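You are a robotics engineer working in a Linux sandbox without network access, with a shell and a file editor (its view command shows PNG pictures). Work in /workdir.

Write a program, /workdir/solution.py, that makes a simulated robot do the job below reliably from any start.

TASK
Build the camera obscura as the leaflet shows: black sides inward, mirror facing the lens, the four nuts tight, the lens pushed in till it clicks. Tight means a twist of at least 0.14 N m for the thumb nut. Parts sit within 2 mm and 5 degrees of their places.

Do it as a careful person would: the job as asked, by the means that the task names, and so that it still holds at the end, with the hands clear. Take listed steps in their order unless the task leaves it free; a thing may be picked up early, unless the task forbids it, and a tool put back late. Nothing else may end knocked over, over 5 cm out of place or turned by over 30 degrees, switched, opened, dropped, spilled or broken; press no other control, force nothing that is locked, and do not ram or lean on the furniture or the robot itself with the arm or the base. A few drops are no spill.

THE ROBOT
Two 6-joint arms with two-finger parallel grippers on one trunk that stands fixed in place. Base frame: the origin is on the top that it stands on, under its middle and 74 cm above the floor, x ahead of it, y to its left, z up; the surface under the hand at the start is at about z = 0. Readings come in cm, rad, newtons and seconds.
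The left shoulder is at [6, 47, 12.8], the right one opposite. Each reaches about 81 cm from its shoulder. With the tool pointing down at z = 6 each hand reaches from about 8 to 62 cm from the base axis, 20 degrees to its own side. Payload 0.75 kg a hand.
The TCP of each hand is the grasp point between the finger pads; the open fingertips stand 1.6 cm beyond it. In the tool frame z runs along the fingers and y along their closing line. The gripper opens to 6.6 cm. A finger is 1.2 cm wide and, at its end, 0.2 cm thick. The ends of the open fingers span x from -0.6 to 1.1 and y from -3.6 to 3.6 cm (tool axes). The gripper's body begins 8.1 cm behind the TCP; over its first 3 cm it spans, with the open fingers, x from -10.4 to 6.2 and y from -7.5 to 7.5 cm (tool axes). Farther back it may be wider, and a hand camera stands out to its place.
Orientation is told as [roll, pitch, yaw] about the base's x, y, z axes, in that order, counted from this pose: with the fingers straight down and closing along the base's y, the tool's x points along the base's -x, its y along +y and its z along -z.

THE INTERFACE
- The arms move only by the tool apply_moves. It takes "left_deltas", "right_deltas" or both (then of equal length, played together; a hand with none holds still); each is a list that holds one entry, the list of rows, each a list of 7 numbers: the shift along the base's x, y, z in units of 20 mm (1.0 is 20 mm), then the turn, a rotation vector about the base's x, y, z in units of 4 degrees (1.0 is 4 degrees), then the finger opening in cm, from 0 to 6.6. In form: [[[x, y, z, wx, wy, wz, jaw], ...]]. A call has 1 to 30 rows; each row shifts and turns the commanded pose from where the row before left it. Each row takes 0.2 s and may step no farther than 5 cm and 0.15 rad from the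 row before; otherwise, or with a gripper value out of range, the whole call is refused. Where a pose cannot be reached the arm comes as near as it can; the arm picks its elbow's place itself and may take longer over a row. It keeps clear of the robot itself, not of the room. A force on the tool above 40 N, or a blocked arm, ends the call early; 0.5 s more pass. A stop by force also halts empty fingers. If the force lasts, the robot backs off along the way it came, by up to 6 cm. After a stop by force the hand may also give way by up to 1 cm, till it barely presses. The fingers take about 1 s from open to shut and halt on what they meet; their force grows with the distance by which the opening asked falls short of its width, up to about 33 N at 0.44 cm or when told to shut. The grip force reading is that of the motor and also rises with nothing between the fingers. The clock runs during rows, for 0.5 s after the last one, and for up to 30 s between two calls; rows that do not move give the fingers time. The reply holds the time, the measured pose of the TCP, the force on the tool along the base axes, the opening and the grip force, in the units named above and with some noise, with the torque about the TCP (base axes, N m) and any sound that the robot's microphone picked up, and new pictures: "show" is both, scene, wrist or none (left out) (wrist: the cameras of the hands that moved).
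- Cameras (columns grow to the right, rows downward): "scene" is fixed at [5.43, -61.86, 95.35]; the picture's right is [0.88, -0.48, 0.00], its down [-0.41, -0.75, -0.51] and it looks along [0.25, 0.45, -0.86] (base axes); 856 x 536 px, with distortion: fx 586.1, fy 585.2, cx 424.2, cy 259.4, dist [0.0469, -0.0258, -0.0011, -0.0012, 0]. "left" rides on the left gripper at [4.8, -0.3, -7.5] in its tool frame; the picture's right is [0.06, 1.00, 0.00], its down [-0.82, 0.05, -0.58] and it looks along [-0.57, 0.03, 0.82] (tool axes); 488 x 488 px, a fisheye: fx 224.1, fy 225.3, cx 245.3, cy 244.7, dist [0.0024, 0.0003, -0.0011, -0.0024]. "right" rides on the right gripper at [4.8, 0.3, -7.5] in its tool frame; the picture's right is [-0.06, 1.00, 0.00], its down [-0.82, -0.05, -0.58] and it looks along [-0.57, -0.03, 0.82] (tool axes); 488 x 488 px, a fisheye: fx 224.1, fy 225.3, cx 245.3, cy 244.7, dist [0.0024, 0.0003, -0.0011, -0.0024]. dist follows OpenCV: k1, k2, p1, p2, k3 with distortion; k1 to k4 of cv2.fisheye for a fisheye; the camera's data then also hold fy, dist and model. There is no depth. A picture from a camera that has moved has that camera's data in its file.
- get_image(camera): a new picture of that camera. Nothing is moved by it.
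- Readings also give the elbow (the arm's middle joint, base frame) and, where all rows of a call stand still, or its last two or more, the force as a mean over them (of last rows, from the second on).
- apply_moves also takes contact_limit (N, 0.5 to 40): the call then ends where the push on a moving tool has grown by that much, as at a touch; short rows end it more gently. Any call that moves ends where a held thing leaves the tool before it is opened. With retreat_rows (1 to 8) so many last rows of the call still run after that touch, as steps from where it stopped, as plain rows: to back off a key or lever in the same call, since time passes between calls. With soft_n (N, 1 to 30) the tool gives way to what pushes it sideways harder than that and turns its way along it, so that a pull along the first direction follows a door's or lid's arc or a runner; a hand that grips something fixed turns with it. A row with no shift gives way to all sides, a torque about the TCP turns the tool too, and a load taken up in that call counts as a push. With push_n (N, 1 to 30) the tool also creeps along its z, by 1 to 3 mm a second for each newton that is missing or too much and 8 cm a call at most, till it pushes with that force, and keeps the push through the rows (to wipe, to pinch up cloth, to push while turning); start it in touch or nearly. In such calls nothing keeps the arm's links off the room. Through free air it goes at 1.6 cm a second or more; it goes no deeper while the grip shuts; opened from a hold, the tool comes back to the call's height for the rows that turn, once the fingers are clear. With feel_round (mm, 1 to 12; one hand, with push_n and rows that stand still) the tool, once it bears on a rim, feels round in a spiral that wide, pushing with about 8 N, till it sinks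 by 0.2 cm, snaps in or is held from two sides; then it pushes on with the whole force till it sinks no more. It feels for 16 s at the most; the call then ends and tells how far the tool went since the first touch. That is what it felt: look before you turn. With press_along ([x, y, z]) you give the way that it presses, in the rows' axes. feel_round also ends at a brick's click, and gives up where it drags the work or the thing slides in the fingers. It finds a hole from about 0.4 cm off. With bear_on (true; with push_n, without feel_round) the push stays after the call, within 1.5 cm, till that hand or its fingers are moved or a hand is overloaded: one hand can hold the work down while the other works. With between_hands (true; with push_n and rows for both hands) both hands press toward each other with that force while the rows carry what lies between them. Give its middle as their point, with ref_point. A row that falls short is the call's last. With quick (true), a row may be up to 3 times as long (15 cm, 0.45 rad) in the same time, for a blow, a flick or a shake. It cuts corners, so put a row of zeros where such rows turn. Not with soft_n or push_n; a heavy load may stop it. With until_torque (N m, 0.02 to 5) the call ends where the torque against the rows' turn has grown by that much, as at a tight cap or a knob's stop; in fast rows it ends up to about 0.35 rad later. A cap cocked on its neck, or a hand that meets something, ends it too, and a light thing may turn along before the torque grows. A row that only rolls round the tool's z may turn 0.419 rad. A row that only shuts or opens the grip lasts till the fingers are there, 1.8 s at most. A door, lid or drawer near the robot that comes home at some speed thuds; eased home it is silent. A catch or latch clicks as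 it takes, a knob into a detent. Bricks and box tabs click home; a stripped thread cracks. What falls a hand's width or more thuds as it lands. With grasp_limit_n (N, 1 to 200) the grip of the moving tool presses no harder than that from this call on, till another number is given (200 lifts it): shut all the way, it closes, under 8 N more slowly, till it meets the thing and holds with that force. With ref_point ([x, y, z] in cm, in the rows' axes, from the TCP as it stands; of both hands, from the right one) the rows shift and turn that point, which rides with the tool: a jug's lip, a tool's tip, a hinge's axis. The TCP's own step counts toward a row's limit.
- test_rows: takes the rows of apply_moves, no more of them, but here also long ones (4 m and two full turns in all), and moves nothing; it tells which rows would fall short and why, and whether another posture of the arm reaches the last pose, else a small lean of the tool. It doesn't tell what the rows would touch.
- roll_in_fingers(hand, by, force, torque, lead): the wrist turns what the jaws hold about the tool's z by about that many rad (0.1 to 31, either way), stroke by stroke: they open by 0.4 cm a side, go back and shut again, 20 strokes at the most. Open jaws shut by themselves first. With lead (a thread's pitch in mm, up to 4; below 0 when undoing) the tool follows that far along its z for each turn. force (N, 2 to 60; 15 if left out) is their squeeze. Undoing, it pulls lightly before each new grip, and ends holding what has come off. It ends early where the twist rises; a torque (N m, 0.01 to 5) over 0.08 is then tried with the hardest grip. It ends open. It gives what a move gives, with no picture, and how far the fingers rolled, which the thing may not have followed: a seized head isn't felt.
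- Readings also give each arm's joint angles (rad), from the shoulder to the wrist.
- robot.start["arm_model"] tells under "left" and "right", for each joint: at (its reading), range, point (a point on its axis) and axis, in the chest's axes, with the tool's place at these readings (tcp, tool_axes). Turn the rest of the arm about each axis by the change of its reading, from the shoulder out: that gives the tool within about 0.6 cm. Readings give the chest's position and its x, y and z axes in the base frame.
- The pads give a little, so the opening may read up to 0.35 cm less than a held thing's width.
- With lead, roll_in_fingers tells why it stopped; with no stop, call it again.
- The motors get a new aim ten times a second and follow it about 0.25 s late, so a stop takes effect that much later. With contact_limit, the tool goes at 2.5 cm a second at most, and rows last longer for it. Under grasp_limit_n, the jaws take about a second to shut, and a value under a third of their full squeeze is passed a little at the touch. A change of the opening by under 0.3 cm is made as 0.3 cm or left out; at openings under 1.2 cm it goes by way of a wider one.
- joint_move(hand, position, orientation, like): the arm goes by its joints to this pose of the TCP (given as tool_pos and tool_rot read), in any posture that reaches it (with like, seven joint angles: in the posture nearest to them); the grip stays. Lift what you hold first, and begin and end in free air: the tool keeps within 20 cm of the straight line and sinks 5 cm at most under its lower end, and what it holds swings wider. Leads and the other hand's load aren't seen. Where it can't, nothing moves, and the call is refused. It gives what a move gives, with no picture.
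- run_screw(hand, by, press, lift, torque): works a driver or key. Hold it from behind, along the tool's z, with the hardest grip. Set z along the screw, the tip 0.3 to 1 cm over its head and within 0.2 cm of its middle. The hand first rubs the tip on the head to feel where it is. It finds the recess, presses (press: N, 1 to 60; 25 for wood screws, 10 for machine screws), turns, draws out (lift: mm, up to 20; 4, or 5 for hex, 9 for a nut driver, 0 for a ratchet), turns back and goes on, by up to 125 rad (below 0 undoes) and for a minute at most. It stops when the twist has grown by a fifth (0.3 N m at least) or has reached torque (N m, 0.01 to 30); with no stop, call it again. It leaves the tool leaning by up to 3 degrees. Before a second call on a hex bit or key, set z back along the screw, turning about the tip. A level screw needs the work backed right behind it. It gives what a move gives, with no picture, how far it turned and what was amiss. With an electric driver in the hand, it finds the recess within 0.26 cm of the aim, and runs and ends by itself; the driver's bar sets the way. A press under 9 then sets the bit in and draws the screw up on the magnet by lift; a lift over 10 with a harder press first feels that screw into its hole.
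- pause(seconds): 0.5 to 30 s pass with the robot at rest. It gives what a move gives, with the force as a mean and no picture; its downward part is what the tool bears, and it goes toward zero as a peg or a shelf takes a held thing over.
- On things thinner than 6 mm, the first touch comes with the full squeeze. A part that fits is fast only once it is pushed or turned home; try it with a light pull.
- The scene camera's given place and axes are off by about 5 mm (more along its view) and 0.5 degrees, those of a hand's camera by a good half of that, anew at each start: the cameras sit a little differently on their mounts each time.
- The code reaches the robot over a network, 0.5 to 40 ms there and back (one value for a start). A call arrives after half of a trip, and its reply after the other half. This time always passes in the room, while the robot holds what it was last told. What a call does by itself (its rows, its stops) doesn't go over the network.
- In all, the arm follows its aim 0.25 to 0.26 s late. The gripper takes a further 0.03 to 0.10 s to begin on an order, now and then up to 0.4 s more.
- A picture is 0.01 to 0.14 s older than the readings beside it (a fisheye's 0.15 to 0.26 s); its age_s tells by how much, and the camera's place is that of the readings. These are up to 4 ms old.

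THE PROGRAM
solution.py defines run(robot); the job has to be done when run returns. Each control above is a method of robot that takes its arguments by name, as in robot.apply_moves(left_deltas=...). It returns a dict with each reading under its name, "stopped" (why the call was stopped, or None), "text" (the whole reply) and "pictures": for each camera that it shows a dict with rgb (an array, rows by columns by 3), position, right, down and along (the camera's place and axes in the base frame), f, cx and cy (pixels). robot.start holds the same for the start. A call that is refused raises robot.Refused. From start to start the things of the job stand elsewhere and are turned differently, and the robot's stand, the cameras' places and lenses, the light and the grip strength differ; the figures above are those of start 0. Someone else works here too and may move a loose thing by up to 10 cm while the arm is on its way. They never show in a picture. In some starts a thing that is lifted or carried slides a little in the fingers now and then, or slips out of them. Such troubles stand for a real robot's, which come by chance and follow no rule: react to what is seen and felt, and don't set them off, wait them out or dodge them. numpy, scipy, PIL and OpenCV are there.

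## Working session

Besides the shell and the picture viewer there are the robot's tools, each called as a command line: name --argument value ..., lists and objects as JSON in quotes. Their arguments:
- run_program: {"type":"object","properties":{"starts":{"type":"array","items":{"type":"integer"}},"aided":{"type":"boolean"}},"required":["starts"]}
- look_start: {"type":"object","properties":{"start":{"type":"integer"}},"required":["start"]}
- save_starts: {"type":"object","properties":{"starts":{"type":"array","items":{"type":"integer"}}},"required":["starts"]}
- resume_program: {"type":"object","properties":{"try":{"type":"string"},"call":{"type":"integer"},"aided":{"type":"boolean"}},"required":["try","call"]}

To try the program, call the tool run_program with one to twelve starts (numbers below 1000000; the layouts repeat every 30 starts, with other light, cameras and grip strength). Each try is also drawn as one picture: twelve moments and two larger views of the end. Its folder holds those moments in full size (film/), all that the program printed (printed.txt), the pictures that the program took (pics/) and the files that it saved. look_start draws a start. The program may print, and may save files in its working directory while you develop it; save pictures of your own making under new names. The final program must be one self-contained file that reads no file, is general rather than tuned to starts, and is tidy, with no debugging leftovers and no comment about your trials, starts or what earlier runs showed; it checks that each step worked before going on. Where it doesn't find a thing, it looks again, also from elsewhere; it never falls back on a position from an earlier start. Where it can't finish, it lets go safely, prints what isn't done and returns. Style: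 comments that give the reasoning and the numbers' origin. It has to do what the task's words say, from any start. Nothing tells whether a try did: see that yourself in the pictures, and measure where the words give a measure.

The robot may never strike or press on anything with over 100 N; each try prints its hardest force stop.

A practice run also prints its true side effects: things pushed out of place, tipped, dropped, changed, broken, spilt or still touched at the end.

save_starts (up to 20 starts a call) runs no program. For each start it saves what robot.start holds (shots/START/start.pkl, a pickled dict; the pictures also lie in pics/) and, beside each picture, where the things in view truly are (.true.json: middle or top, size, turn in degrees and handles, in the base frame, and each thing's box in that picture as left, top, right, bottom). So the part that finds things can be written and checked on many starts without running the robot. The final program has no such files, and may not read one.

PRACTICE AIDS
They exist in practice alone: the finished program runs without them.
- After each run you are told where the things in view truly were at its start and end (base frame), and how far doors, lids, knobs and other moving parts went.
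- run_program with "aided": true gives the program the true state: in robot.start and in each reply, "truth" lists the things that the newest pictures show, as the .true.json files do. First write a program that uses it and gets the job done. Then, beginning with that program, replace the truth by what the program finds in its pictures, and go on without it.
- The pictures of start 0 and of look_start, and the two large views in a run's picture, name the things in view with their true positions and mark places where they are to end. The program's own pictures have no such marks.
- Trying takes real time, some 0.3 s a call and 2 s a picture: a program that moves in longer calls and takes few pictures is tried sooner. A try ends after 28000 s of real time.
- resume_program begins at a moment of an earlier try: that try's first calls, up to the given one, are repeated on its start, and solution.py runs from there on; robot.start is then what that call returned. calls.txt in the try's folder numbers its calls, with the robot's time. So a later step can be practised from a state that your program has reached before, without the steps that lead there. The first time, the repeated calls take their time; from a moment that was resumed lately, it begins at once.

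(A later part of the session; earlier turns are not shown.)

```bash
cd /workdir; cat > solution.py <<'E'
import numpy as np, pickle, time, os, sys
from scipy.spatial.transform import Rotation as Rot
R0=np.diag([-1.,1,-1])
def pose(r,h):
    return np.array(r[h+'_tool_pos']), Rot.from_euler('xyz',r[h+'_tool_rot']).as_matrix()@R0
class Arm:
    def __init__(s,robot,h):
        s.robot=robot; s.h=h; s.p,s.R=pose(robot.start,h); s.jaw=6.6
    def go(s,p,R,show='wrist',**k):
        p=np.array(p,float); d=p-s.p; w=Rot.from_matrix(R@s.R.T).as_rotvec()
        n=int(max(2,np.ceil(np.linalg.norm(d)/2.5),np.ceil(np.linalg.norm(w)/0.1)))
        row=list(d/n/2)+list(np.degrees(w)/n/4)+[s.jaw]
        rows=[row]*n+[[0]*6+[s.jaw]]*2
        r=s.robot.apply_moves(**{s.h+'_deltas':[rows]},show=show,**k)
        s.p,s.R=p,R
        print(s.h,'cmd',p,'got',r[s.h+'_tool_pos'],r[s.h+'_tool_rot'],r[s.h+'_wrist_force'],r['stopped'],r['clock'])
        return r
def E(r,p,y): return Rot.from_euler('xyz',[r,p,y],degrees=True).as_matrix()@R0
def run(robot):
    print(os.getcwd(), os.listdir('.'), sys.version, os.cpu_count())
    print([a for a in dir(robot) if not a.startswith('_')])
    L=Arm(robot,'left'); R=Arm(robot,'right')
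    r=L.go([33,40,25],E(0,0,0),show='none'); print(r['text']); print(r.keys())
    for y in (-18,-10,-2):
        for x,z in ((50,16),(53,22)):
            r=R.go([x,y,z],E(0,-15,0))
    print(r['text'])
    r=R.go([33,-30,25],E(0,0,0),show='both')
    print(r.get('truth'))
E
```

```text
(no output)
```

run_program --starts '[0]' --aided true

```text
start 0: the program ran to its end; ended at 16 s after 8 calls; force stops 0; side effects: none; picture: runs/004_start0/film.png
truly, at the start (base frame, cm): camera base middle [25.4, -7.8, 5.5], turned -3.0 degrees; mirror block middle [30.5, -53.0, 3.1], turned -109.0 degrees; grooved post middle [55.8, 18.9, 4.0], turned -66.0 degrees; grooved post middle [19.7, 12.7, 4.0], turned -174.0 degrees; grooved post middle [37.1, 32.0, 4.0], turned -128.0 degrees; grooved post middle [32.2, 18.8, 4.0], turned -178.0 degrees; side panel middle [27.5, 11.8, 4.6], turned -102.0 degrees; side panel middle [39.4, 11.5, 4.6], turned -65.0 degrees; end panel middle [30.4, 29.8, 4.6], turned -99.0 degrees; lens board middle [16.6, 20.3, 4.6], turned -80.0 degrees; top plate middle [21.8, -32.9, 1.4], turned -11.0 degrees; frosted screen middle [59.4, -44.5, 0.7], turned -105.0 degrees; viewing hood middle [44.3, -26.4, 2.8], turned 35.0 degrees; thumb nut middle [36.9, 24.7, 0.6], turned 29.0 degrees; thumb nut middle [35.1, -35.2, 0.6], turned 101.0 degrees; thumb nut middle [43.6, -15.5, 0.6], turned -164.0 degrees
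truly, at the end (base frame, cm): camera base middle [25.4, -7.8, 5.5], turned -3.0 degrees; mirror block middle [30.5, -53.0, 3.1], turned -109.0 degrees; grooved post middle [55.8, 18.9, 4.0], turned -66.0 degrees; grooved post middle [19.7, 12.7, 4.0], turned -174.0 degrees; grooved post middle [37.1, 32.0, 4.0], turned -128.0 degrees; grooved post middle [32.2, 18.8, 4.0], turned -178.0 degrees; side panel middle [27.5, 11.8, 4.6], turned -102.0 degrees; side panel middle [39.4, 11.5, 4.6], turned -65.0 degrees; end panel middle [30.4, 29.8, 4.6], turned -99.0 degrees; lens board middle [16.6, 20.3, 4.6], turned -80.0 degrees; top plate middle [21.8, -32.9, 1.4], turned -11.0 degrees; frosted screen middle [59.4, -44.5, 0.7], turned -105.0 degrees; viewing hood middle [44.3, -26.4, 2.8], turned 35.0 degrees; thumb nut middle [36.9, 24.7, 0.6], turned 29.0 degrees; thumb nut middle [35.1, -35.2, 0.6], turned 101.0 degrees; thumb nut middle [43.6, -15.5, 0.6], turned -164.0 degrees
26.49, 24.1]
right hand out of reach, approached as far as the arm can: row 1 (row 1: the arm is stretched; short by 1.9 cm and 0.0 rad)
right joints allow a turn about the tool's z of: [2.269, -3.665]
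chest position: [-0.01, 0.0, 12.8]
chest axes: [[1.0, 0.0, 0.0], [0.0, 1.0, 0.0], [0.0, 0.0, 1.0]]
right cmd [ 33. -30.  25.] got [30.17, -34.15, 19.75] [0.005, 0.003, -0.002] [6.6, 3.9, 0.7] None 16.0
[{'name': 'camera base', 'centre': [25.4, -7.8, 5.5], 'size': [19.0, 12.8, 11.0], 'yaw': -3.0, 'tilt': 0, 'foot_top_z': [0.0, 11.0]}, {'name': 'mirror block', 'centre': [30.5, -53.0, 3.1], 'size': [5.4, 5.4, 6.2], 'yaw': -109.0, 'tilt': 0, 'foot_top_z': [0.0, 6.2]}, {'name': 'grooved post', 'centre': [55.8, 18.9, 4.0], 'size': [2.2, 2.2, 8.0], 'yaw': -66.0, 'tilt': 0, 'foot_top_z': [0.0, 8.0]}, {'name': 'grooved post', 'centre': [19.7, 12.7, 4.0], 'size': [2.2, 2.2, 8.0], 'yaw': -174.0, 'tilt': 0, 'foot_top_z': [0.0, 8.0]}, {'name': 'grooved post', 'centre': [37.1, 32.0, 4.0], 'size': [2.2, 2.2, 8.0], 'yaw': -128.0, 'tilt': 0, 'foot_top_z': [0.0, 8.0]}, {'name': 'grooved post', 'centre': [32.2, 18.8, 4.0], 'size': [2.2, 2.2, 8.0], 'yaw': -178.0, 'tilt': 0, 'foot_top_z': [0.0, 8.0]}, {'name': 'side panel', 'centre': [27.5, 11.8, 4.6], 'size': [13.1, 0.4, 7.6], 'yaw': -102.0, 'tilt': 0, 'foot_top_z': [0.8, 8.4]}, {'name': 'side panel', 'centre': [39.4, 11.5, 4.6], 'size': [13.1, 0.4, 7.6], 'yaw': -65.0, 'tilt': 0, 'foot_top_z': [0.8, 8.4]}, {'name': 'end panel', 'centre': [30.4, 29.8, 4.6], 'size': [7.3, 0.4, 7.6], 'yaw': -99.0, 'tilt': 0, 'foot_top_z': [0.8, 8.4]}, {'name': 'lens board', 'centre': [16.6, 20.3, 4.6], 'size': [7.3, 7.6, 1.4], 'yaw': -80.0, 'tilt': 92, 'foot_top_z': [0.8, 8.4]}, {'name': 'top plate', 'centre': [21.8, -32.9, 1.4], 'size': [16.6, 10.8, 2.8], 'yaw': -11.0, 'tilt': 0, 'foot_top_z': [0.0, 2.8]}, {'name': 'frosted screen', 'centre': [59.4, -44.5, 0.7], 'size': [5.8, 5.8, 1.4], 'yaw': -105.0, 'tilt': 0, 'foot_top_z': [0.0, 1.4]}, {'name': 'viewing hood',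 'centre': [44.3, -26.4, 2.8], 'size': [7.2, 7.2, 5.5], 'yaw': 35.0, 'tilt': 0, 'foot_top_z': [0.0, 5.5]}, {'name': 'thumb nut', 'centre': [36.9, 24.7, 0.6], 'size': [2.0, 2.1, 1.2], 'yaw': 29.0, 'tilt': 0, 'foot_top_z': [0.0, 1.2]}, {'name': 'thumb nut', 'centre': [35.1, -35.2, 0.6], 'size': [2.0, 2.1, 1.2], 'yaw': 101.0, 'tilt': 0, 'foot_top_z': [0.0, 1.2]}, {'name': 'thumb nut', 'centre': [43.6, -15.5, 0.6], 'size': [2.0, 2.1, 1.2], 'yaw': -164.0, 'tilt': 0, 'foot_top_z': [0.0, 1.2]}]
```

```bash
cd /workdir; ls -R runs/004_start0 | head -60; cut -c1-400 runs/004_start0/printed.txt; cat runs/004_start0/calls.txt | cut -c1-200
```

```text
runs/004_start0:
calls.txt
film
film.png
pics
printed.txt
solution.py

runs/004_start0/film:
00_0s.png
01_0s.png
02_6s.png
03_6s.png
04_6s.png
05_11s.png
06_11s.png
07_16s.png
08_16s.png
09_16s.png
10_16s.png
11_16s.png

runs/004_start0/pics:
000_left.json
000_left.png
000_right.json
000_right.png
000_scene.json
000_scene.png
002_right.json
002_right.png
004_right.json
004_right.png
005_right.json
005_right.png
006_right.json
006_right.png
007_right.json
007_right.png
009_right.json
009_right.png
010_right.json
010_right.png
010_scene.json
010_scene.png
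/workdir/runs/004_start0 ['.link', 'solution.py', 'printed.txt', 'pics'] 3.13.15 (main, Aug  5 2026, 12:25:43) [GCC 15.3.0] 2
['Refused', 'start']
left cmd [33. 40. 25.] got [33.17, 39.77, 25.01] [-0.005, 0.007, 0.003] [6.5, -2.8, 3.6] None 3.4
clock: 3.4
left_tool_pos: [33.17, 39.77, 25.01]
left_tool_rot: [-0.005, 0.007, 0.003]
left_wrist_force: [6.5, -2.8, 3.6]
left_mean force: [7.18, -1.99, 2.54]
left_wrist_torque: [-0.03, -0.19, -0.01]
left_finger_gap: 6.6
left_grip_force: 0.0
left_joint angles: [0.255, -0.251, 0.0, 1.768, 0.007, 1.632, 0.258]
left_elbow: [4.3, 47.4, 43.31]
right_tool_pos: [33.57, -11.18, 21.65]
right_tool_rot: [-0.007, 0.01, 0.001]
right_wrist_force: [1.7, 1.5, 1.9]
right_mean force: [1.34, 1.97, 1.44]
right_wrist_torque: [-0.15, 0.05, -0.03]
right_finger_gap: 6.6
right_grip_force: 0.1
right_joint angles: [0.913, 0.337, 0.0, 1.152, 0.005, 1.665, 0.913]
right_elbow: [15.5, -34.68, 39.2]
left joints allow a turn about the tool's z of: [3.316, -2.793]
chest position: [-0.01, 0.0, 12.8]
chest axes: [[1.0, 0.0, 0.0], [0.0, 1.0, 0.0], [0.0, 0.0, 1.0]]
dict_keys(['stopped', 'text', 'clock', 'left_tool_pos', 'left_tool_rot', 'left_wrist_force', 'left_mean force', 'left_wrist_torque', 'left_finger_gap', 'left_grip_force', 'left_joint angles', 'left_elbow', 'right_tool_pos', 'right_tool_rot', 'right_wrist_force', 'right_mean force', 'right_wrist_torque', 'right_finger_gap', 'right_grip_force', 'right_joint angles', 'right_elbow', "left joints allow
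right cmd [ 50. -18.  16.] got [49.42, -18.21, 16.54] [0.009, -0.258, 0.003] [-6.7, -4.4, -0.8] None 5.9
right cmd [ 53. -18.  22.] got [52.92, -18.23, 22.14] [0.007, -0.265, 0.004] [-12.3, -7.6, -5.6] None 7.5
right cmd [ 50. -10.  16.] got [50.15, -10.31, 16.32] [0.004, -0.258, 0.004] [-10.3, -10.3, -3.0] None 9.4
right cmd [ 53. -10.  22.] got [51.54, -9.87, 19.73] [0.014, -0.269, 0.007] [-6.0, -4.9, -1.3] None 10.3
right cmd [50. -2. 16.] got [50.12, -6.45, 16.48] [0.008, -0.263, 0.003] [-0.5, -0.9, 0.9] None 11.5
right cmd [53. -2. 22.] got [50.12, -6.43, 15.42] [-0.007, -0.251, 0.007] [0.8, 2.2, -0.7] None 12.2
clock: 12.2
left_tool_pos: [33.02, 39.82, 24.99]
left_tool_rot: [-0.005, 0.011, 0.004]
left_wrist_force: [4.2, -2.6, 1.1]
left_wrist_torque: [0.0, -0.1, 0.03]
left_finger_gap: 6.6
left_grip_force: 0.1
left_joint angles: [0.255, -0.255, 0.0, 1.772, 0.007, 1.634, 0.258]
left_elbow: [4.2, 47.5, 43.28]
right_tool_pos: [50.12, -6.43, 15.42]
right_tool_rot: [-0.007, -0.251, 0.007]
right_wrist_force: [0.8, 2.2, -0.7]
right_wrist_torque: [-0.11, 0.15, 0.01]
right_finger_gap: 6.6
right_grip_force: 0.0
right_joint angles: [0.805, 0.998, 0.0, 0.208, -0.187, 1.761, 0.745]
right_elbow: [25.7, -26.49, 24.1]
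right hand out of reach, approached as far as the arm can: row 1 (row 1: the arm is stretched; short by 1.9 cm and 0.0 rad)
right joints allow a turn about the tool's z of: [2.269, -3.665]
chest position: [-0.01, 0.0, 12.8]
chest axes: [[1.0, 0.0, 0.0], [0.0, 1.0, 0.0], [0.0, 0.0, 1.0]]
right cmd [ 33. -30.  25.] got [30.17, -34.15, 19.75] [0.005, 0.003, -0.002] [6.6, 3.9, 0.7] None 16.0
[{'name': 'camera base', 'centre': [25.4, -7.8, 5.5], 'size': [19.0, 12.8, 11.0], 'yaw': -3.0, 'tilt': 0, 'foot_top_z': [0.0, 11.0]}, {'name': 'mirror block', 'centre': [30.5, -53.0, 3.1], 'size': [5.4, 5.4, 6.2], 'yaw': -109.0, 'tilt': 0, 'foot_top_z': [0.0, 6.2]}, {'name': 'grooved post', 'centre': [55.8, 18.9, 4.0], 'size': [2.2, 2.2, 8.0], 'yaw': -66.0, 'tilt': 0, 'foot_top_z': [0.0, 8.0]}, {'
1 3.4 s apply_moves
2 5.9 s apply_moves
3 7.5 s apply_moves
4 9.4 s apply_moves
5 10.3 s apply_moves
6 11.5 s apply_moves
7 12.2 s apply_moves
8 16.0 s apply_moves
```

View /workdir/runs/004_start0/film.png

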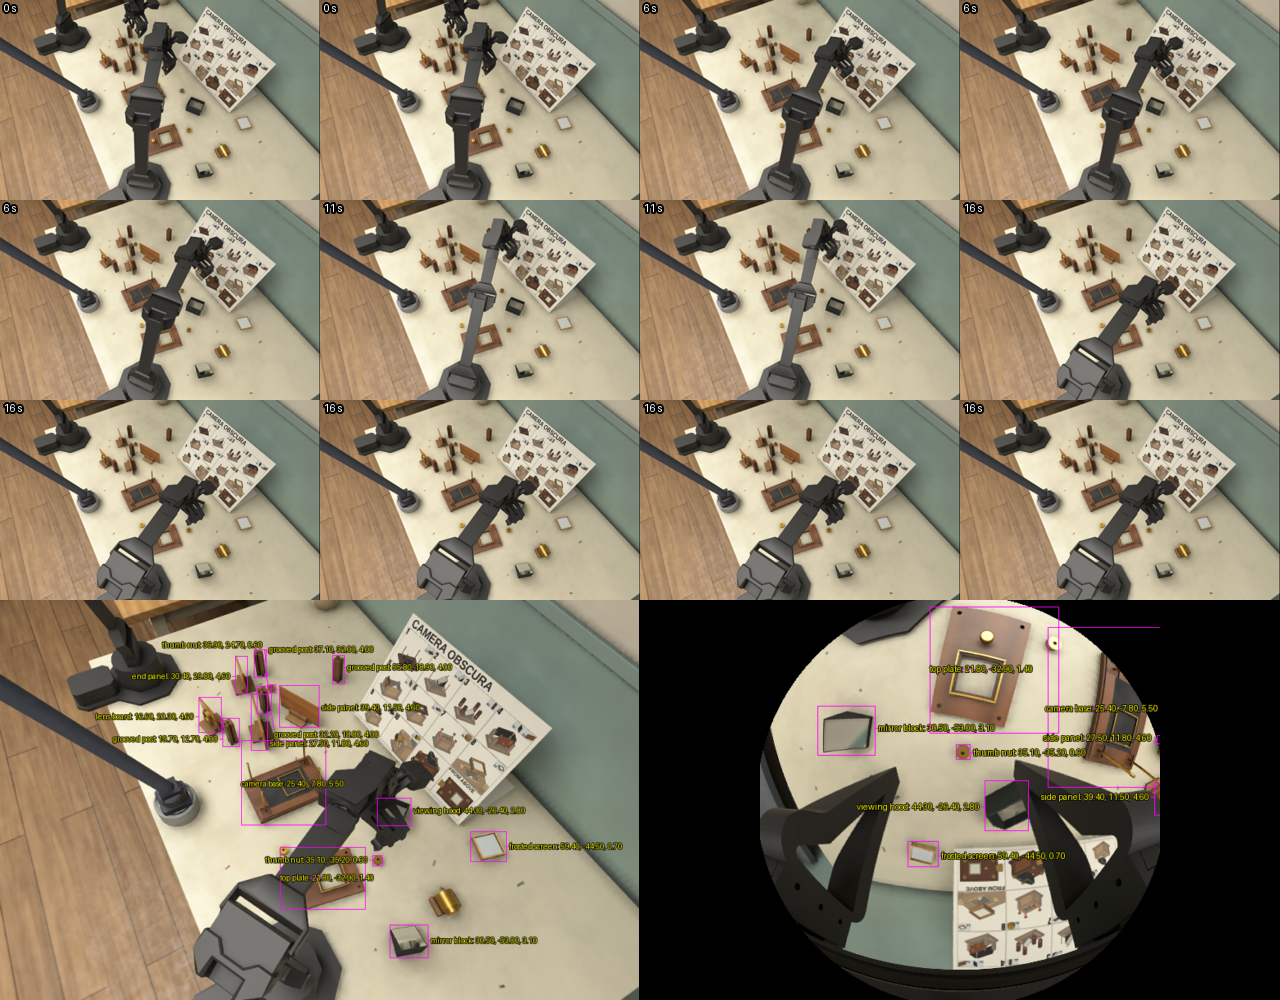

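```bash
cd /workdir; cat > dev/u.py <<'E'
import numpy as np, cv2, json
def load(path):
    c=json.load(open(path.replace('.png','.json')))
    c={k:(np.array(v) if isinstance(v,list) else v) for k,v in c.items()}
    c['rgb']=cv2.imread(path)[:,:,::-1].copy()
    return c
def projc(c,X):
    if c['model']=='fisheye':
        r=np.hypot(X[...,0],X[...,1])+1e-12; th=np.arctan2(r,X[...,2]); k=c['dist']; t2=th*th
        d=th*(1+t2*(k[0]+t2*(k[1]+t2*(k[2]+t2*k[3]))))/r
        return np.stack([c['f']*X[...,0]*d+c['cx'],c['fy']*X[...,1]*d+c['cy']],-1)
    x=X[...,0]/X[...,2]; y=X[...,1]/X[...,2]; k1,k2,p1,p2,k3=c['dist']; r2=x*x+y*y
    g=1+r2*(k1+r2*(k2+r2*k3))
    return np.stack([c['f']*(x*g+2*p1*x*y+p2*(r2+2*x*x))+c['cx'],c['fy']*(y*g+p1*(r2+2*y*y)+2*p2*x*y)+c['cy']],-1)
def axes(c): return np.stack([c['right'],c['down'],c['along']],1)
def proj(c,P): return projc(c,(np.asarray(P,float)-c['position'])@axes(c))
def planeview(c,o,u,v,w,h,s):
    a,b=np.meshgrid(np.arange(int(w*s))/s,np.arange(int(h*s))/s)
    P=np.array(o,float)+a[...,None]*np.array(u,float)+b[...,None]*np.array(v,float)
    m=proj(c,P).astype(np.float32)
    return cv2.remap(c['rgb'],m[...,0],m[...,1],cv2.INTER_CUBIC)
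def save(p,im): cv2.imwrite(p,np.ascontiguousarray(im[:,:,::-1]))
E
cd dev; python3 -c "
from u import *
ims=[]
for n in ('002','005'):
    c=load(f'../runs/004_start0/pics/{n}_right.png')
    ims.append(cv2.resize(c['rgb'][::-1,::-1][20:330,60:430],None,fx=2.4,fy=2.4,interpolation=cv2.INTER_CUBIC))
save('a.png',np.hstack(ims))
"
```

```text
(no output)
```

View /workdir/dev/a.png

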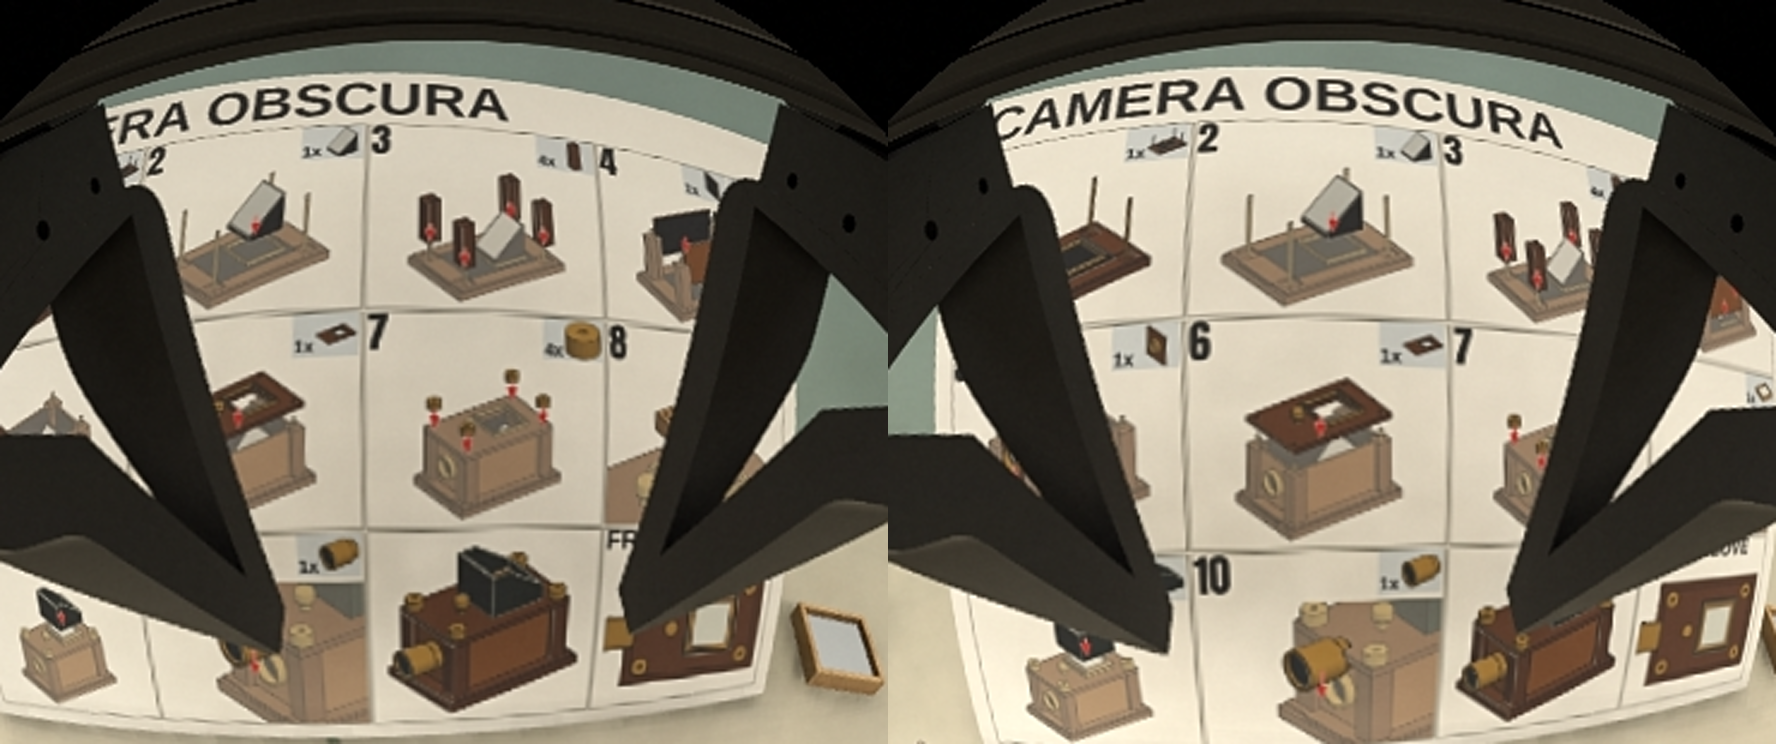

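```bash
cd /workdir
cd dev; python3 - <<'E'
import pickle, numpy as np
from scipy.spatial.transform import Rotation as Rot
np.set_printoptions(precision=3,suppress=True,linewidth=200)
for s in (0,4,5):
  d=pickle.load(open(f'../shots/{s}/start.pkl','rb'))
  for h in ('left','right'):
    m=d['arm_model'][h]
    at=np.array(m['at']); P=np.array(m['point']); A=np.array(m['axis'])
    # unwind to zero
    T=np.eye(4)
    pts=[];ax=[]
    for i in range(7):
        pts.append(T[:3,:3]@P[i]+T[:3,3]); ax.append(T[:3,:3]@A[i])
        if i==2: continue
        R=Rot.from_rotvec(-at[i]*A[i]/np.linalg.norm(A[i])).as_matrix()
        M=np.eye(4); M[:3,:3]=R; M[:3,3]=P[i]-R@P[i]
        T=T@M
    print(s,h,np.array(pts).ravel(),'\n',np.array(ax).ravel(),'\n',T[:3,:3]@m['tcp']+T[:3,3],(T[:3,:3]@np.array(m['tool_axes']).T).ravel())
E
```

```text
0 left [ 6.    47.    -4.8    6.    47.     0.     6.    47.     0.    11.955 47.005 29.999 11.954 47.007 50.    11.954 46.996 59.998 11.956 46.999 70.469] 
 [ 0.  0. -1. -0.  1.  0.  0.  0.  0. -0.  1.  0.  0. -0. -1. -0.  1.  0. -0. -0. -1.] 
 [11.944 46.993 79.97 ] [ 1.     0.001 -0.001 -0.001  1.     0.     0.001 -0.     1.   ]
0 right [  6.    -47.     -4.8     6.    -47.     -0.      6.    -47.      0.     11.951 -47.001  29.997  11.951 -46.994  50.003  11.946 -46.998  60.005  11.952 -47.001  70.476] 
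 [ 0.  0.  1.  0.  1.  0.  0.  0.  0.  0.  1.  0.  0.  0.  1. -0.  1. -0.  0. -0.  1.] 
 [ 11.942 -46.997  79.977] [ 1.    -0.001 -0.001  0.001  1.    -0.     0.001  0.     1.   ]
4 left [ 6.    47.    -4.8    6.    47.    -0.     6.    47.    -0.    11.952 46.998 30.002 11.946 46.996 50.009 11.953 47.005 60.007 11.957 47.003 70.478] 
 [ 0.  0. -1. -0.  1.  0.  0.  0.  0. -0.  1.  0.  0. -0. -1.  0.  1. -0. -0. -0. -1.] 
 [11.95  47.004 79.978] [ 1.     0.001 -0.001 -0.001  1.     0.     0.001 -0.     1.   ]
4 right [  6.    -47.     -4.8     6.    -47.      0.      6.    -47.      0.     11.952 -46.996  29.999  11.943 -46.998  49.999  11.944 -47.004  60.     11.939 -47.003  70.48 ] 
 [ 0.  0.  1. -0.  1.  0.  0.  0.  0. -0.  1.  0. -0.  0.  1. -0.  1. -0.  0.  0.  1.] 
 [ 11.934 -47.003  79.981] [ 1.    -0.001 -0.001  0.001  1.     0.     0.001  0.     1.   ]
5 left [ 6.    47.    -4.8    6.    47.     0.     6.    47.     0.    11.956 47.004 30.003 11.957 47.001 50.006 11.952 46.997 60.006 11.953 46.996 70.487] 
 [ 0.  0. -1. -0.  1.  0.  0.  0.  0. -0.  1. -0.  0.  0. -1. -0.  1.  0.  0.  0. -1.] 
 [11.942 47.003 79.987] [ 1.     0.001 -0.001 -0.001  1.    -0.     0.001  0.     1.   ]
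5 right [  6.    -47.     -4.8     6.    -47.      0.      6.    -47.      0.     11.955 -47.001  30.004  11.955 -47.003  50.006  11.953 -47.     60.002  11.95  -46.998  70.472] 
 [ 0.  0.  1. -0.  1.  0.  0.  0.  0. -0.  1.  0. -0. -0.  1. -0.  1.  0. -0. -0.  1.] 
 [ 11.944 -46.996  79.972] [ 1.    -0.001 -0.001  0.001  1.    -0.     0.001 -0.     1.   ]
```

```bash
cd /workdir; cat > dev/arm0.py <<'E'
import numpy as np, pickle, time, os, sys
from scipy.spatial.transform import Rotation as Rot
np.set_printoptions(precision=3,suppress=True,linewidth=200)
R0=np.diag([-1.,1,-1])
def rx(a): c,s=np.cos(a),np.sin(a); return np.array([[1,0,0],[0,c,-s],[0,s,c]])
def ry(a): c,s=np.cos(a),np.sin(a); return np.array([[c,0,s],[0,1,0],[-s,0,c]])
def rz(a): c,s=np.cos(a),np.sin(a); return np.array([[c,-s,0],[s,c,0],[0,0,1]])
SH={'left':np.array([6,47,12.8]),'right':np.array([6,-47,12.8])}
SG={'left':-1,'right':1}
def fk(h,q):
    s=SG[h]; R=rz(s*q[0])@ry(q[1]); p=SH[h]+R@[5.95,0,30]; R=R@ry(q[3]); p=p+R@[0,0,30]
    R=R@rz(s*q[4])@ry(q[5])@rz(s*q[6]); return p+R@[0,0,19.98],R
def ik(h,p,R):
    s=SG[h]; w=p-19.98*R[:,2]-SH[h]; a=np.arctan2(w[1],w[0]); r=np.hypot(w[0],w[1]); d=np.hypot(r,w[2])
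    l1=np.hypot(5.95,30); o=np.arctan2(5.95,30)
    c=(d*d-l1*l1-900)/(60*l1)
    if abs(c)>1: return None
    e=np.arccos(c); q2=np.arctan2(r,w[2])-np.arctan2(30*np.sin(e),l1+30*np.cos(e))-o; q4=e+o
    M=(rz(a)@ry(q2+q4)).T@R
    q6=np.arccos(np.clip(M[2,2],-1,1)); q5=np.arctan2(M[1,2],M[0,2]); q7=np.arctan2(M[2,1],-M[2,0])
    return np.array([s*a,q2,0,q4,s*q5,q6,s*q7])
def pose(r,h):
    return np.array(r[h+'_tool_pos']), Rot.from_euler('xyz',r[h+'_tool_rot']).as_matrix()@R0
def E(r,p,y): return Rot.from_euler('xyz',[r,p,y],degrees=True).as_matrix()@R0
LOG=[]
class Arm:
    def __init__(s,robot,h):
        s.robot=robot; s.h=h; s.p,s.R=pose(robot.start,h); s.jaw=robot.start[h+'_finger_gap']
    def go(s,p,R=None,show='none',still=2,step=3.5,tag='',quiet=False,**k):
        R=s.R if R is None else R
        p=np.array(p,float); d=p-s.p; w=Rot.from_matrix(R@s.R.T).as_rotvec()
        if ik(s.h,p,R) is None: print('unreachable',p); return None
        n=int(max(1,np.ceil(np.linalg.norm(d)/step),np.ceil(np.linalg.norm(w)/0.14)))
        row=list(d/n/2)+list(np.degrees(w)/n/4)+[s.jaw]
        rows=[row]*n+[[0]*6+[s.jaw]]*still
        while len(rows)>30:
            s.robot.apply_moves(**{s.h+'_deltas':[rows[:20]]},**k); rows=rows[20:]
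        r=s.robot.apply_moves(**{s.h+'_deltas':[rows]},show=show,**k)
        s.p,s.R=p,R
        pm,Rm=pose(r,s.h)
        if not quiet: print(s.h,tag,'cmd',p,'err',pm-p,np.degrees(Rot.from_matrix(Rm@R.T).as_rotvec()),r[s.h+'_wrist_force'],r['stopped'],r['clock'])
        LOG.append(dict(r,tag=tag,hand=s.h,cmd=(p,R)))
        return r
def dump(n='log.pkl'): pickle.dump(LOG,open(n,'wb'))
E
cat > solution.py <<'E'
import sys; sys.path.insert(0,'/workdir/dev')
from arm0 import *
def visit(A,name,c,z,yaws,back=(0,4)):
    c=np.array(c,float)
    A.go([A.p[0],A.p[1],max(A.p[2],16)],quiet=True)
    for i,y in enumerate(yaws):
        R=E(0,0,y)
        for b in back:
            p=np.array([c[0],c[1],z])+R[:,0]*b
            if i==0 and b==back[0]: A.go([p[0],p[1],max(16,z)],R,quiet=True)
            A.go(p,R,show='wrist',still=3,tag=name)
def run(robot):
    L=Arm(robot,'left'); R=Arm(robot,'right')
    L.go([33,40,22],E(0,0,0))
    visit(R,'base',[25.4,-7.8],14.5,[0,80,160],back=(-5,2))
    R.go([25,-25,16],E(0,0,60))
    visit(R,'top',[21.8,-32.9],6,[-10,80,170],back=(-3,3))
    R.go([25,-33,16],E(0,0,60))
    visit(R,'nut',[35.1,-35.2],4,[20],back=(-2,2))
    visit(R,'hood',[44.3,-26.4],8.5,[-55,35,125],back=(-2,4))
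    R.go([44,-30,16],E(0,0,30))
    visit(R,'lens',[43.5,-49],8.5,[-90,0,90],back=(-2,4))
    R.go([44,-45,16],E(0,0,0))
    visit(R,'mirror',[30.5,-53],9,[-110,-20,70],back=(-2,4))
    R.go([44,-45,16],E(0,0,0))
    visit(R,'screen',[59.4,-44.5],4,[-15,75],back=(-2,3))
    R.go([44,-45,20],E(0,0,0),show='both')
    visit(L,'post',[32.2,18.8],11.5,[0,-90,-170],back=(-3,3))
    L.go([30,25,16],E(0,0,-60))
    visit(L,'board',[16.6,20.3],11.5,[10,-80,-170],back=(-2,5))
    L.go([30,25,16],E(0,0,-60))
    visit(L,'end',[30.4,29.8],11.5,[-10,-100,-190],back=(-2,5))
    L.go([30,25,16],E(0,0,-60))
    visit(L,'side',[27.5,11.8],11.5,[-10,-100,-190],back=(-2,5))
    dump()
E
```

```text
(no output)
```

run_program --starts '[0]'

```text
start 0: the program ran to its end; ended at 207 s after 92 calls; force stops 0; side effects: none; picture: runs/005_start0/film.png
truly, at the start (base frame, cm): camera base middle [25.4, -7.8, 5.5], turned -3.0 degrees; mirror block middle [30.5, -53.0, 3.1], turned -109.0 degrees; grooved post middle [55.8, 18.9, 4.0], turned -66.0 degrees; grooved post middle [19.7, 12.7, 4.0], turned -174.0 degrees; grooved post middle [37.1, 32.0, 4.0], turned -128.0 degrees; grooved post middle [32.2, 18.8, 4.0], turned -178.0 degrees; side panel middle [27.5, 11.8, 4.6], turned -102.0 degrees; side panel middle [39.4, 11.5, 4.6], turned -65.0 degrees; end panel middle [30.4, 29.8, 4.6], turned -99.0 degrees; lens board middle [16.6, 20.3, 4.6], turned -80.0 degrees; top plate middle [21.8, -32.9, 1.4], turned -11.0 degrees; frosted screen middle [59.4, -44.5, 0.7], turned -105.0 degrees; viewing hood middle [44.3, -26.4, 2.8], turned 35.0 degrees; thumb nut middle [36.9, 24.7, 0.6], turned 29.0 degrees; thumb nut middle [35.1, -35.2, 0.6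], turned 101.0 degrees; thumb nut middle [43.6, -15.5, 0.6], turned -164.0 degrees
truly, at the end (base frame, cm): camera base middle [25.4, -7.8, 5.5], turned -3.0 degrees; mirror block middle [26.9, -45.6, 3.1], turned -111.0 degrees; grooved post middle [55.8, 18.9, 4.0], turned -66.0 degrees; grooved post middle [19.7, 12.7, 4.0], turned -174.0 degrees; grooved post middle [37.1, 32.0, 4.0], turned -128.0 degrees; grooved post middle [32.2, 18.8, 4.0], turned -178.0 degrees; side panel middle [27.5, 11.8, 4.6], turned -102.0 degrees; side panel middle [39.4, 11.5, 4.6], turned -65.0 degrees; end panel middle [30.4, 29.8, 4.6], turned -99.0 degrees; lens board middle [16.6, 20.3, 4.6], turned -80.0 degrees; top plate middle [21.8, -32.9, 1.4], turned -11.0 degrees; frosted screen middle [59.1, -45.3, 0.7], turned -108.0 degrees; viewing hood middle [44.3, -26.4, 2.8], turned 35.0 degrees; thumb nut middle [36.9, 24.7, 0.6], turned 29.0 degrees; thumb nut middle [35.1, -35.2, 0.6], turned 101.0 degrees; thumb nut middle [43.6, -15.5, 0.6], turned -164.0 degrees
99 0.485] [-2.3, 3.5, -2.3] None 141.8
left post cmd [35.154 19.321 11.5  ] err [-0.434 -0.031  0.24 ] [ 1.258  1.444 -0.012] [-6.8, 6.3, -2.7] None 143.4
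left  cmd [30. 25. 16.] err [ 0.03 -0.14 -0.13] [-0.114  1.585 -0.496] [6.0, -5.4, 0.4] None 147.1
left board cmd [18.57  20.647 11.5  ] err [0.01  0.233 0.83 ] [-0.482 -0.899 -0.092] [-0.3, -0.9, 3.5] None 152.5
left board cmd [11.676 19.432 11.5  ] err [-0.156  0.038  0.14 ] [ 0.74  -0.568 -0.084] [2.5, -6.4, 0.0] None 154.2
left board cmd [16.947 18.33  11.5  ] err [-0.287  0.51   0.5  ] [-0.303  1.052  0.129] [-1.2, 4.4, -1.0] None 157.8
left board cmd [15.732 25.224 11.5  ] err [-0.152  0.156  0.23 ] [-0.041  1.215  0.131] [2.0, -5.8, -0.8] None 159.3
left board cmd [14.63  19.953 11.5  ] err [-0.24   0.587  0.47 ] [1.267 1.044 0.509] [-1.6, 5.8, -2.6] None 162.8
left board cmd [21.524 21.168 11.5  ] err [-0.434  0.562  0.42 ] [1.105 1.304 0.277] [-4.4, 4.7, -2.1] None 164.6
left  cmd [30. 25. 16.] err [-0.36  0.28  0.47] [-0.633  0.76  -0.391] [-5.3, 5.8, -3.8] None 168.3
left end cmd [32.37  29.453 11.5  ] err [-0.1    0.157  0.93 ] [-1.059 -0.393 -0.204] [1.0, -0.4, 3.1] None 173.3
left end cmd [25.476 30.668 11.5  ] err [ 0.084  0.072 -0.04 ] [-0.285  0.69  -0.025] [5.2, -3.1, 0.5] None 175.1
left end cmd [30.053 27.83  11.5  ] err [-0.243  0.41   0.44 ] [-0.252  1.556  0.184] [-4.6, 4.0, -1.9] None 178.6
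left end cmd [31.268 34.724 11.5  ] err [-0.028 -0.054  0.06 ] [0.05  2.609 0.124] [6.0, -4.0, 1.3] None 180.1
left end cmd [28.43  30.147 11.5  ] err [-0.11   0.243  0.14 ] [1.915 1.644 0.198] [4.7, -4.4, 0.5] None 183.7
left end cmd [35.324 28.932 11.5  ] err [-0.444  0.218  0.12 ] [1.3   1.11  0.099] [-6.1, 4.2, -1.8] None 185.4
left  cmd [30. 25. 16.] err [-0.1   0.5  -0.64] [0.385 2.077 0.202] [0.6, 0.3, -4.9] None 189.7
left side cmd [29.47  11.453 11.5  ] err [-0.25   0.167  0.65 ] [-0.675 -0.52  -0.202] [1.8, -0.4, 2.8] None 194.7
left side cmd [22.576 12.668 11.5  ] err [-0.236  0.022 -0.42 ] [ 0.86   0.255 -0.087] [3.8, -9.1, 0.6] None 196.5
left side cmd [27.153  9.83  11.5  ] err [-0.353  0.42   0.2  ] [0.224 1.299 0.42 ] [-5.0, 6.9, -0.9] None 200.0
left side cmd [28.368 16.724 11.5  ] err [-0.368  0.186 -0.54 ] [1.324 2.271 0.325] [5.4, -7.9, 1.0] None 201.7
left side cmd [25.53  12.147 11.5  ] err [-0.25   0.423  0.38 ] [1.702 1.101 0.38 ] [-3.2, 8.1, -2.0] None 205.3
left side cmd [32.424 10.932 11.5  ] err [-0.514  0.318  0.34 ] [1.723 1.212 0.206] [-5.0, 7.3, -2.7] None 207.0
```

```bash
cd /workdir; d=$(ls -d runs/* | tail -1); echo $d; cut -c1-170 $d/printed.txt | head -70
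```

```text
runs/005_start0
left  cmd [33. 40. 22.] err [ 0.07 -0.13  0.19] [-0.287  0.802  0.117] [6.5, -2.7, 3.9] None 2.6
right base cmd [30.4 -7.8 14.5] err [ 0.18 -0.18  0.63] [ 0.516 -0.286  0.001] [0.7, 0.2, 2.9] None 6.6
right base cmd [23.4 -7.8 14.5] err [ 0.1  -0.05 -1.01] [-1.031  0.287 -0.055] [3.8, 8.2, 0.8] None 8.1
right base cmd [26.268 -2.876 14.5  ] err [-0.228 -0.224  0.23 ] [ 0.192  1.072 -0.302] [-4.3, -9.7, -2.3] None 11.2
right base cmd [25.053 -9.77  14.5  ] err [-0.213  0.17  -0.81 ] [-1.185  1.84  -0.208] [3.0, 9.0, 0.8] None 12.8
right base cmd [20.702 -6.09  14.5  ] err [-0.102 -0.44   0.45 ] [-1.429  1.26  -0.478] [-1.9, -6.1, -0.9] None 15.9
right base cmd [27.279 -8.484 14.5  ] err [-0.319 -0.276  0.45 ] [-1.501  1.402 -0.074] [-5.0, -7.1, -1.6] None 17.4
right  cmd [ 25. -25.  16.] err [-0.04 -0.02  0.24] [0.088 1.535 0.267] [5.4, 6.2, 0.3] None 21.0
right top cmd [ 24.754 -33.421   6.   ] err [-0.084 -0.419  1.21 ] [ 0.933 -0.979 -0.019] [-0.5, 0.4, 4.2] None 26.6
right top cmd [ 18.846 -32.379   6.   ] err [ 0.094 -0.251  0.77 ] [ 0.252 -0.219 -0.141] [5.3, 5.6, -2.1] None 28.1
right top cmd [ 22.321 -29.946   6.   ] err [-0.441 -0.324  0.79 ] [ 0.564  0.89  -0.012] [-4.4, -3.4, -0.9] None 31.6
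right top cmd [ 21.279 -35.854   6.   ] err [-0.229 -0.166  0.61 ] [ 0.372  1.447 -0.071] [4.4, 4.3, -0.7] None 33.2
right top cmd [ 18.846 -32.379   6.   ] err [-0.336 -0.421  0.78 ] [-1.387  1.354 -0.275] [-1.6, -2.9, -0.4] None 36.7
right top cmd [ 24.754 -33.421   6.   ] err [-0.424 -0.299  0.88 ] [-1.349  1.578 -0.157] [-4.8, -2.9, -0.4] None 38.3
right  cmd [ 25. -33.  16.] err [-0.3  -0.32 -0.02] [ 0.052  2.153 -0.028] [1.3, 0.8, -3.9] None 42.0
right nut cmd [ 36.979 -34.516   4.   ] err [-0.059 -0.164  1.19 ] [ 1.145 -0.132  0.001] [0.4, 0.5, 3.1] None 47.0
right nut cmd [ 33.221 -35.884   4.   ] err [-0.291 -0.196  0.31 ] [0.596 1.376 0.044] [7.3, 2.0, -1.4] None 48.5
right hood cmd [ 45.447 -28.038   8.5  ] err [-0.227 -0.232  0.96 ] [-0.17  -0.957 -0.172] [1.5, 0.0, 3.2] None 54.9
right hood cmd [ 42.006 -23.123   8.5  ] err [-0.206 -0.477  0.04 ] [-0.728 -0.159 -0.178] [4.7, 1.6, 1.6] None 56.4
right hood cmd [ 45.938 -25.253   8.5  ] err [-0.298 -0.317  0.37 ] [0.793 0.765 0.006] [-8.2, -3.5, -1.3] None 60.0
right hood cmd [ 41.023 -28.694   8.5  ] err [-0.223 -0.186 -0.53 ] [0.092 2.164 0.045] [7.5, 4.7, -0.9] None 61.5
right hood cmd [ 43.153 -24.762   8.5  ] err [-0.243 -0.488  0.41 ] [-0.353  1.917 -0.484] [-7.7, -5.1, -1.2] None 65.1
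right hood cmd [ 46.594 -29.677   8.5  ] err [-0.334 -0.103  0.35 ] [-0.201  1.887 -0.082] [-8.4, -3.5, -0.7] None 66.6
right  cmd [ 44. -30.  16.] err [-0.09 -0.37 -1.15] [ 0.247  2.325 -0.114] [0.2, 0.1, -4.2] None 69.9
right lens cmd [ 43.5 -51.    8.5] err [ 0.1  -0.12  1.  ] [-0.572 -0.803  0.107] [1.3, 0.5, 2.7] None 76.7
right lens cmd [ 43.5 -45.    8.5] err [ 0.04 -0.52  0.81] [-0.688 -0.515 -0.18 ] [2.0, -0.2, 0.6] None 78.2
right lens cmd [ 45.5 -49.    8.5] err [-0.28 -0.04  0.49] [ 1.089 -0.001 -0.057] [-2.7, -0.5, 1.7] None 81.8
right lens cmd [ 39.5 -49.    8.5] err [-0.05 -0.22 -0.23] [ 1.203  1.031 -0.011] [8.1, 0.3, -0.7] None 83.3
right lens cmd [ 43.5 -47.    8.5] err [-0.39 -0.12  0.46] [ 0.808  1.831 -0.377] [-7.1, 0.1, -1.3] None 86.8
right lens cmd [ 43.5 -53.    8.5] err [-0.5  -0.08  0.63] [ 0.918  1.833 -0.088] [-5.8, 2.2, -1.1] None 88.4
right  cmd [ 44. -45.  16.] err [-0.24 -0.32 -0.75] [ 0.917  1.719 -0.014] [4.0, -0.6, -1.9] None 91.7
right mirror cmd [ 29.816 -54.879   9.   ] err [-0.016 -0.151  0.9  ] [-0.926 -0.699 -0.117] [0.1, -1.4, 3.6] None 98.1
right mirror cmd [ 31.868 -49.241   9.   ] err [-0.408  0.221  0.54 ] [-0.676 -0.179 -0.292] [-4.5, 0.1, -0.7] None 99.6
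right mirror cmd [ 32.379 -53.684   9.   ] err [-0.379 -0.036  0.62 ] [ 0.871 -0.623 -0.108] [-6.7, 0.8, -1.2] None 103.2
right mirror cmd [ 26.741 -51.632   9.   ] err [-0.111 -0.378  0.36 ] [ 0.959 -0.046 -0.17 ] [6.8, -2.8, 0.0] None 104.7
right mirror cmd [ 31.184 -51.121   9.   ] err [-0.344 -0.069  0.58 ] [ 1.013  1.092 -0.493] [-5.8, 0.3, -1.8] None 108.2
right mirror cmd [ 29.132 -56.759   9.   ] err [0.098 0.049 0.42 ] [ 1.118  1.055 -0.205] [-0.1, -0.9, 1.7] None 109.8
right  cmd [ 44. -45.  16.] err [-0.34 -0.09  0.34] [ 0.974 -0.286  0.002] [-7.4, -0.4, -2.7] None 112.5
right screen cmd [ 61.332 -45.018   4.   ] err [-0.372 -0.102 -1.18 ] [ 0.613  1.615 -0.186] [13.7, 0.3, 0.2] None 117.5
right screen cmd [ 56.502 -43.724   4.   ] err [-0.322 -0.276 -1.33 ] [ 0.576  1.922 -0.127] [12.7, 0.2, -2.1] None 119.1
right screen cmd [ 59.918 -42.568   4.   ] err [-0.438 -0.252  0.11 ] [ 0.857  1.607 -0.681] [-11.9, -2.3, -0.1] None 122.6
right screen cmd [ 58.624 -47.398   4.   ] err [-0.484  0.378 -0.74 ] [1.181 2.888 0.297] [11.7, 1.6, 2.0] None 124.1
right  cmd [ 44. -45.  20.] err [ 0.34 -0.27 -0.56] [ 1.09   1.202 -0.126] [5.5, -1.0, -1.3] None 127.1
left post cmd [35.2 18.8 11.5] err [-0.04  0.21  0.61] [-0.687 -0.402  0.112] [2.2, -1.3, 3.2] None 132.1
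left post cmd [29.2 18.8 11.5] err [-0.14  0.21 -0.37] [ 0.688  0.688 -0.004] [6.0, -5.8, 0.2] None 133.6
left post cmd [32.2 15.8 11.5] err [-0.34  0.31  0.36] [-0.118  1.432  0.273] [-4.5, 5.5, -2.1] None 137.2
left post cmd [32.2 21.8 11.5] err [-0.03  0.   -0.43] [0.8   2.407 0.12 ] [5.9, -6.4, -0.8] None 138.7
left post cmd [29.246 18.279 11.5  ] err [-0.346  0.431 -0.1  ] [1.949 2.099 0.485] [-2.3, 3.5, -2.3] None 141.8
left post cmd [35.154 19.321 11.5  ] err [-0.434 -0.031  0.24 ] [ 1.258  1.444 -0.012] [-6.8, 6.3, -2.7] None 143.4
left  cmd [30. 25. 16.] err [ 0.03 -0.14 -0.13] [-0.114  1.585 -0.496] [6.0, -5.4, 0.4] None 147.1
left board cmd [18.57  20.647 11.5  ] err [0.01  0.233 0.83 ] [-0.482 -0.899 -0.092] [-0.3, -0.9, 3.5] None 152.5
left board cmd [11.676 19.432 11.5  ] err [-0.156  0.038  0.14 ] [ 0.74  -0.568 -0.084] [2.5, -6.4, 0.0] None 154.2
left board cmd [16.947 18.33  11.5  ] err [-0.287  0.51   0.5  ] [-0.303  1.052  0.129] [-1.2, 4.4, -1.0] None 157.8
left board cmd [15.732 25.224 11.5  ] err [-0.152  0.156  0.23 ] [-0.041  1.215  0.131] [2.0, -5.8, -0.8] None 159.3
left board cmd [14.63  19.953 11.5  ] err [-0.24   0.587  0.47 ] [1.267 1.044 0.509] [-1.6, 5.8, -2.6] None 162.8
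left board cmd [21.524 21.168 11.5  ] err [-0.434  0.562  0.42 ] [1.105 1.304 0.277] [-4.4, 4.7, -2.1] None 164.6
left  cmd [30. 25. 16.] err [-0.36  0.28  0.47] [-0.633  0.76  -0.391] [-5.3, 5.8, -3.8] None 168.3
left end cmd [32.37  29.453 11.5  ] err [-0.1    0.157  0.93 ] [-1.059 -0.393 -0.204] [1.0, -0.4, 3.1] None 173.3
left end cmd [25.476 30.668 11.5  ] err [ 0.084  0.072 -0.04 ] [-0.285  0.69  -0.025] [5.2, -3.1, 0.5] None 175.1
left end cmd [30.053 27.83  11.5  ] err [-0.243  0.41   0.44 ] [-0.252  1.556  0.184] [-4.6, 4.0, -1.9] None 178.6
left end cmd [31.268 34.724 11.5  ] err [-0.028 -0.054  0.06 ] [0.05  2.609 0.124] [6.0, -4.0, 1.3] None 180.1
left end cmd [28.43  30.147 11.5  ] err [-0.11   0.243  0.14 ] [1.915 1.644 0.198] [4.7, -4.4, 0.5] None 183.7
left end cmd [35.324 28.932 11.5  ] err [-0.444  0.218  0.12 ] [1.3   1.11  0.099] [-6.1, 4.2, -1.8] None 185.4
left  cmd [30. 25. 16.] err [-0.1   0.5  -0.64] [0.385 2.077 0.202] [0.6, 0.3, -4.9] None 189.7
left side cmd [29.47  11.453 11.5  ] err [-0.25   0.167  0.65 ] [-0.675 -0.52  -0.202] [1.8, -0.4, 2.8] None 194.7
left side cmd [22.576 12.668 11.5  ] err [-0.236  0.022 -0.42 ] [ 0.86   0.255 -0.087] [3.8, -9.1, 0.6] None 196.5
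left side cmd [27.153  9.83  11.5  ] err [-0.353  0.42   0.2  ] [0.224 1.299 0.42 ] [-5.0, 6.9, -0.9] None 200.0
left side cmd [28.368 16.724 11.5  ] err [-0.368  0.186 -0.54 ] [1.324 2.271 0.325] [5.4, -7.9, 1.0] None 201.7
left side cmd [25.53  12.147 11.5  ] err [-0.25   0.423  0.38 ] [1.702 1.101 0.38 ] [-3.2, 8.1, -2.0] None 205.3
left side cmd [32.424 10.932 11.5  ] err [-0.514  0.318  0.34 ] [1.723 1.212 0.206] [-5.0, 7.3, -2.7] None 207.0
```

```bash
cd /workdir/dev; cat >> u.py <<'E'
def grid(ims,n):
    while len(ims)%n: ims=ims+[np.zeros_like(ims[0])]
    return np.vstack([np.hstack(ims[i:i+n]) for i in range(0,len(ims),n)])
def lookat(c,P,half,size=400):
    """pinhole view centred on world point P, half = half width in cm at that distance, world z up"""
    d=np.array(P,float)-c['position']; r=np.linalg.norm(d); d/=r
    x=np.cross(d,[0,0,1.]) if abs(d[2])<0.97 else c['right']-d*(d@c['right'])
    x/=np.linalg.norm(x); y=np.cross(d,x)
    return planeview(c,np.array(P)-half*x-half*y,x,y,2*half+1e-6,2*half+1e-6,size/2/half)
E
python3 -c "
from u import *
import pickle
L=pickle.load(open('../runs/005_start0/log.pkl','rb'))
ims=[]
for r in L:
    if r['tag']=='base':
        c=r['pictures'][r['hand']]
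        ims.append(c['rgb'])
save('a.png',grid(ims,3))
"
```

```text
(no output)
```

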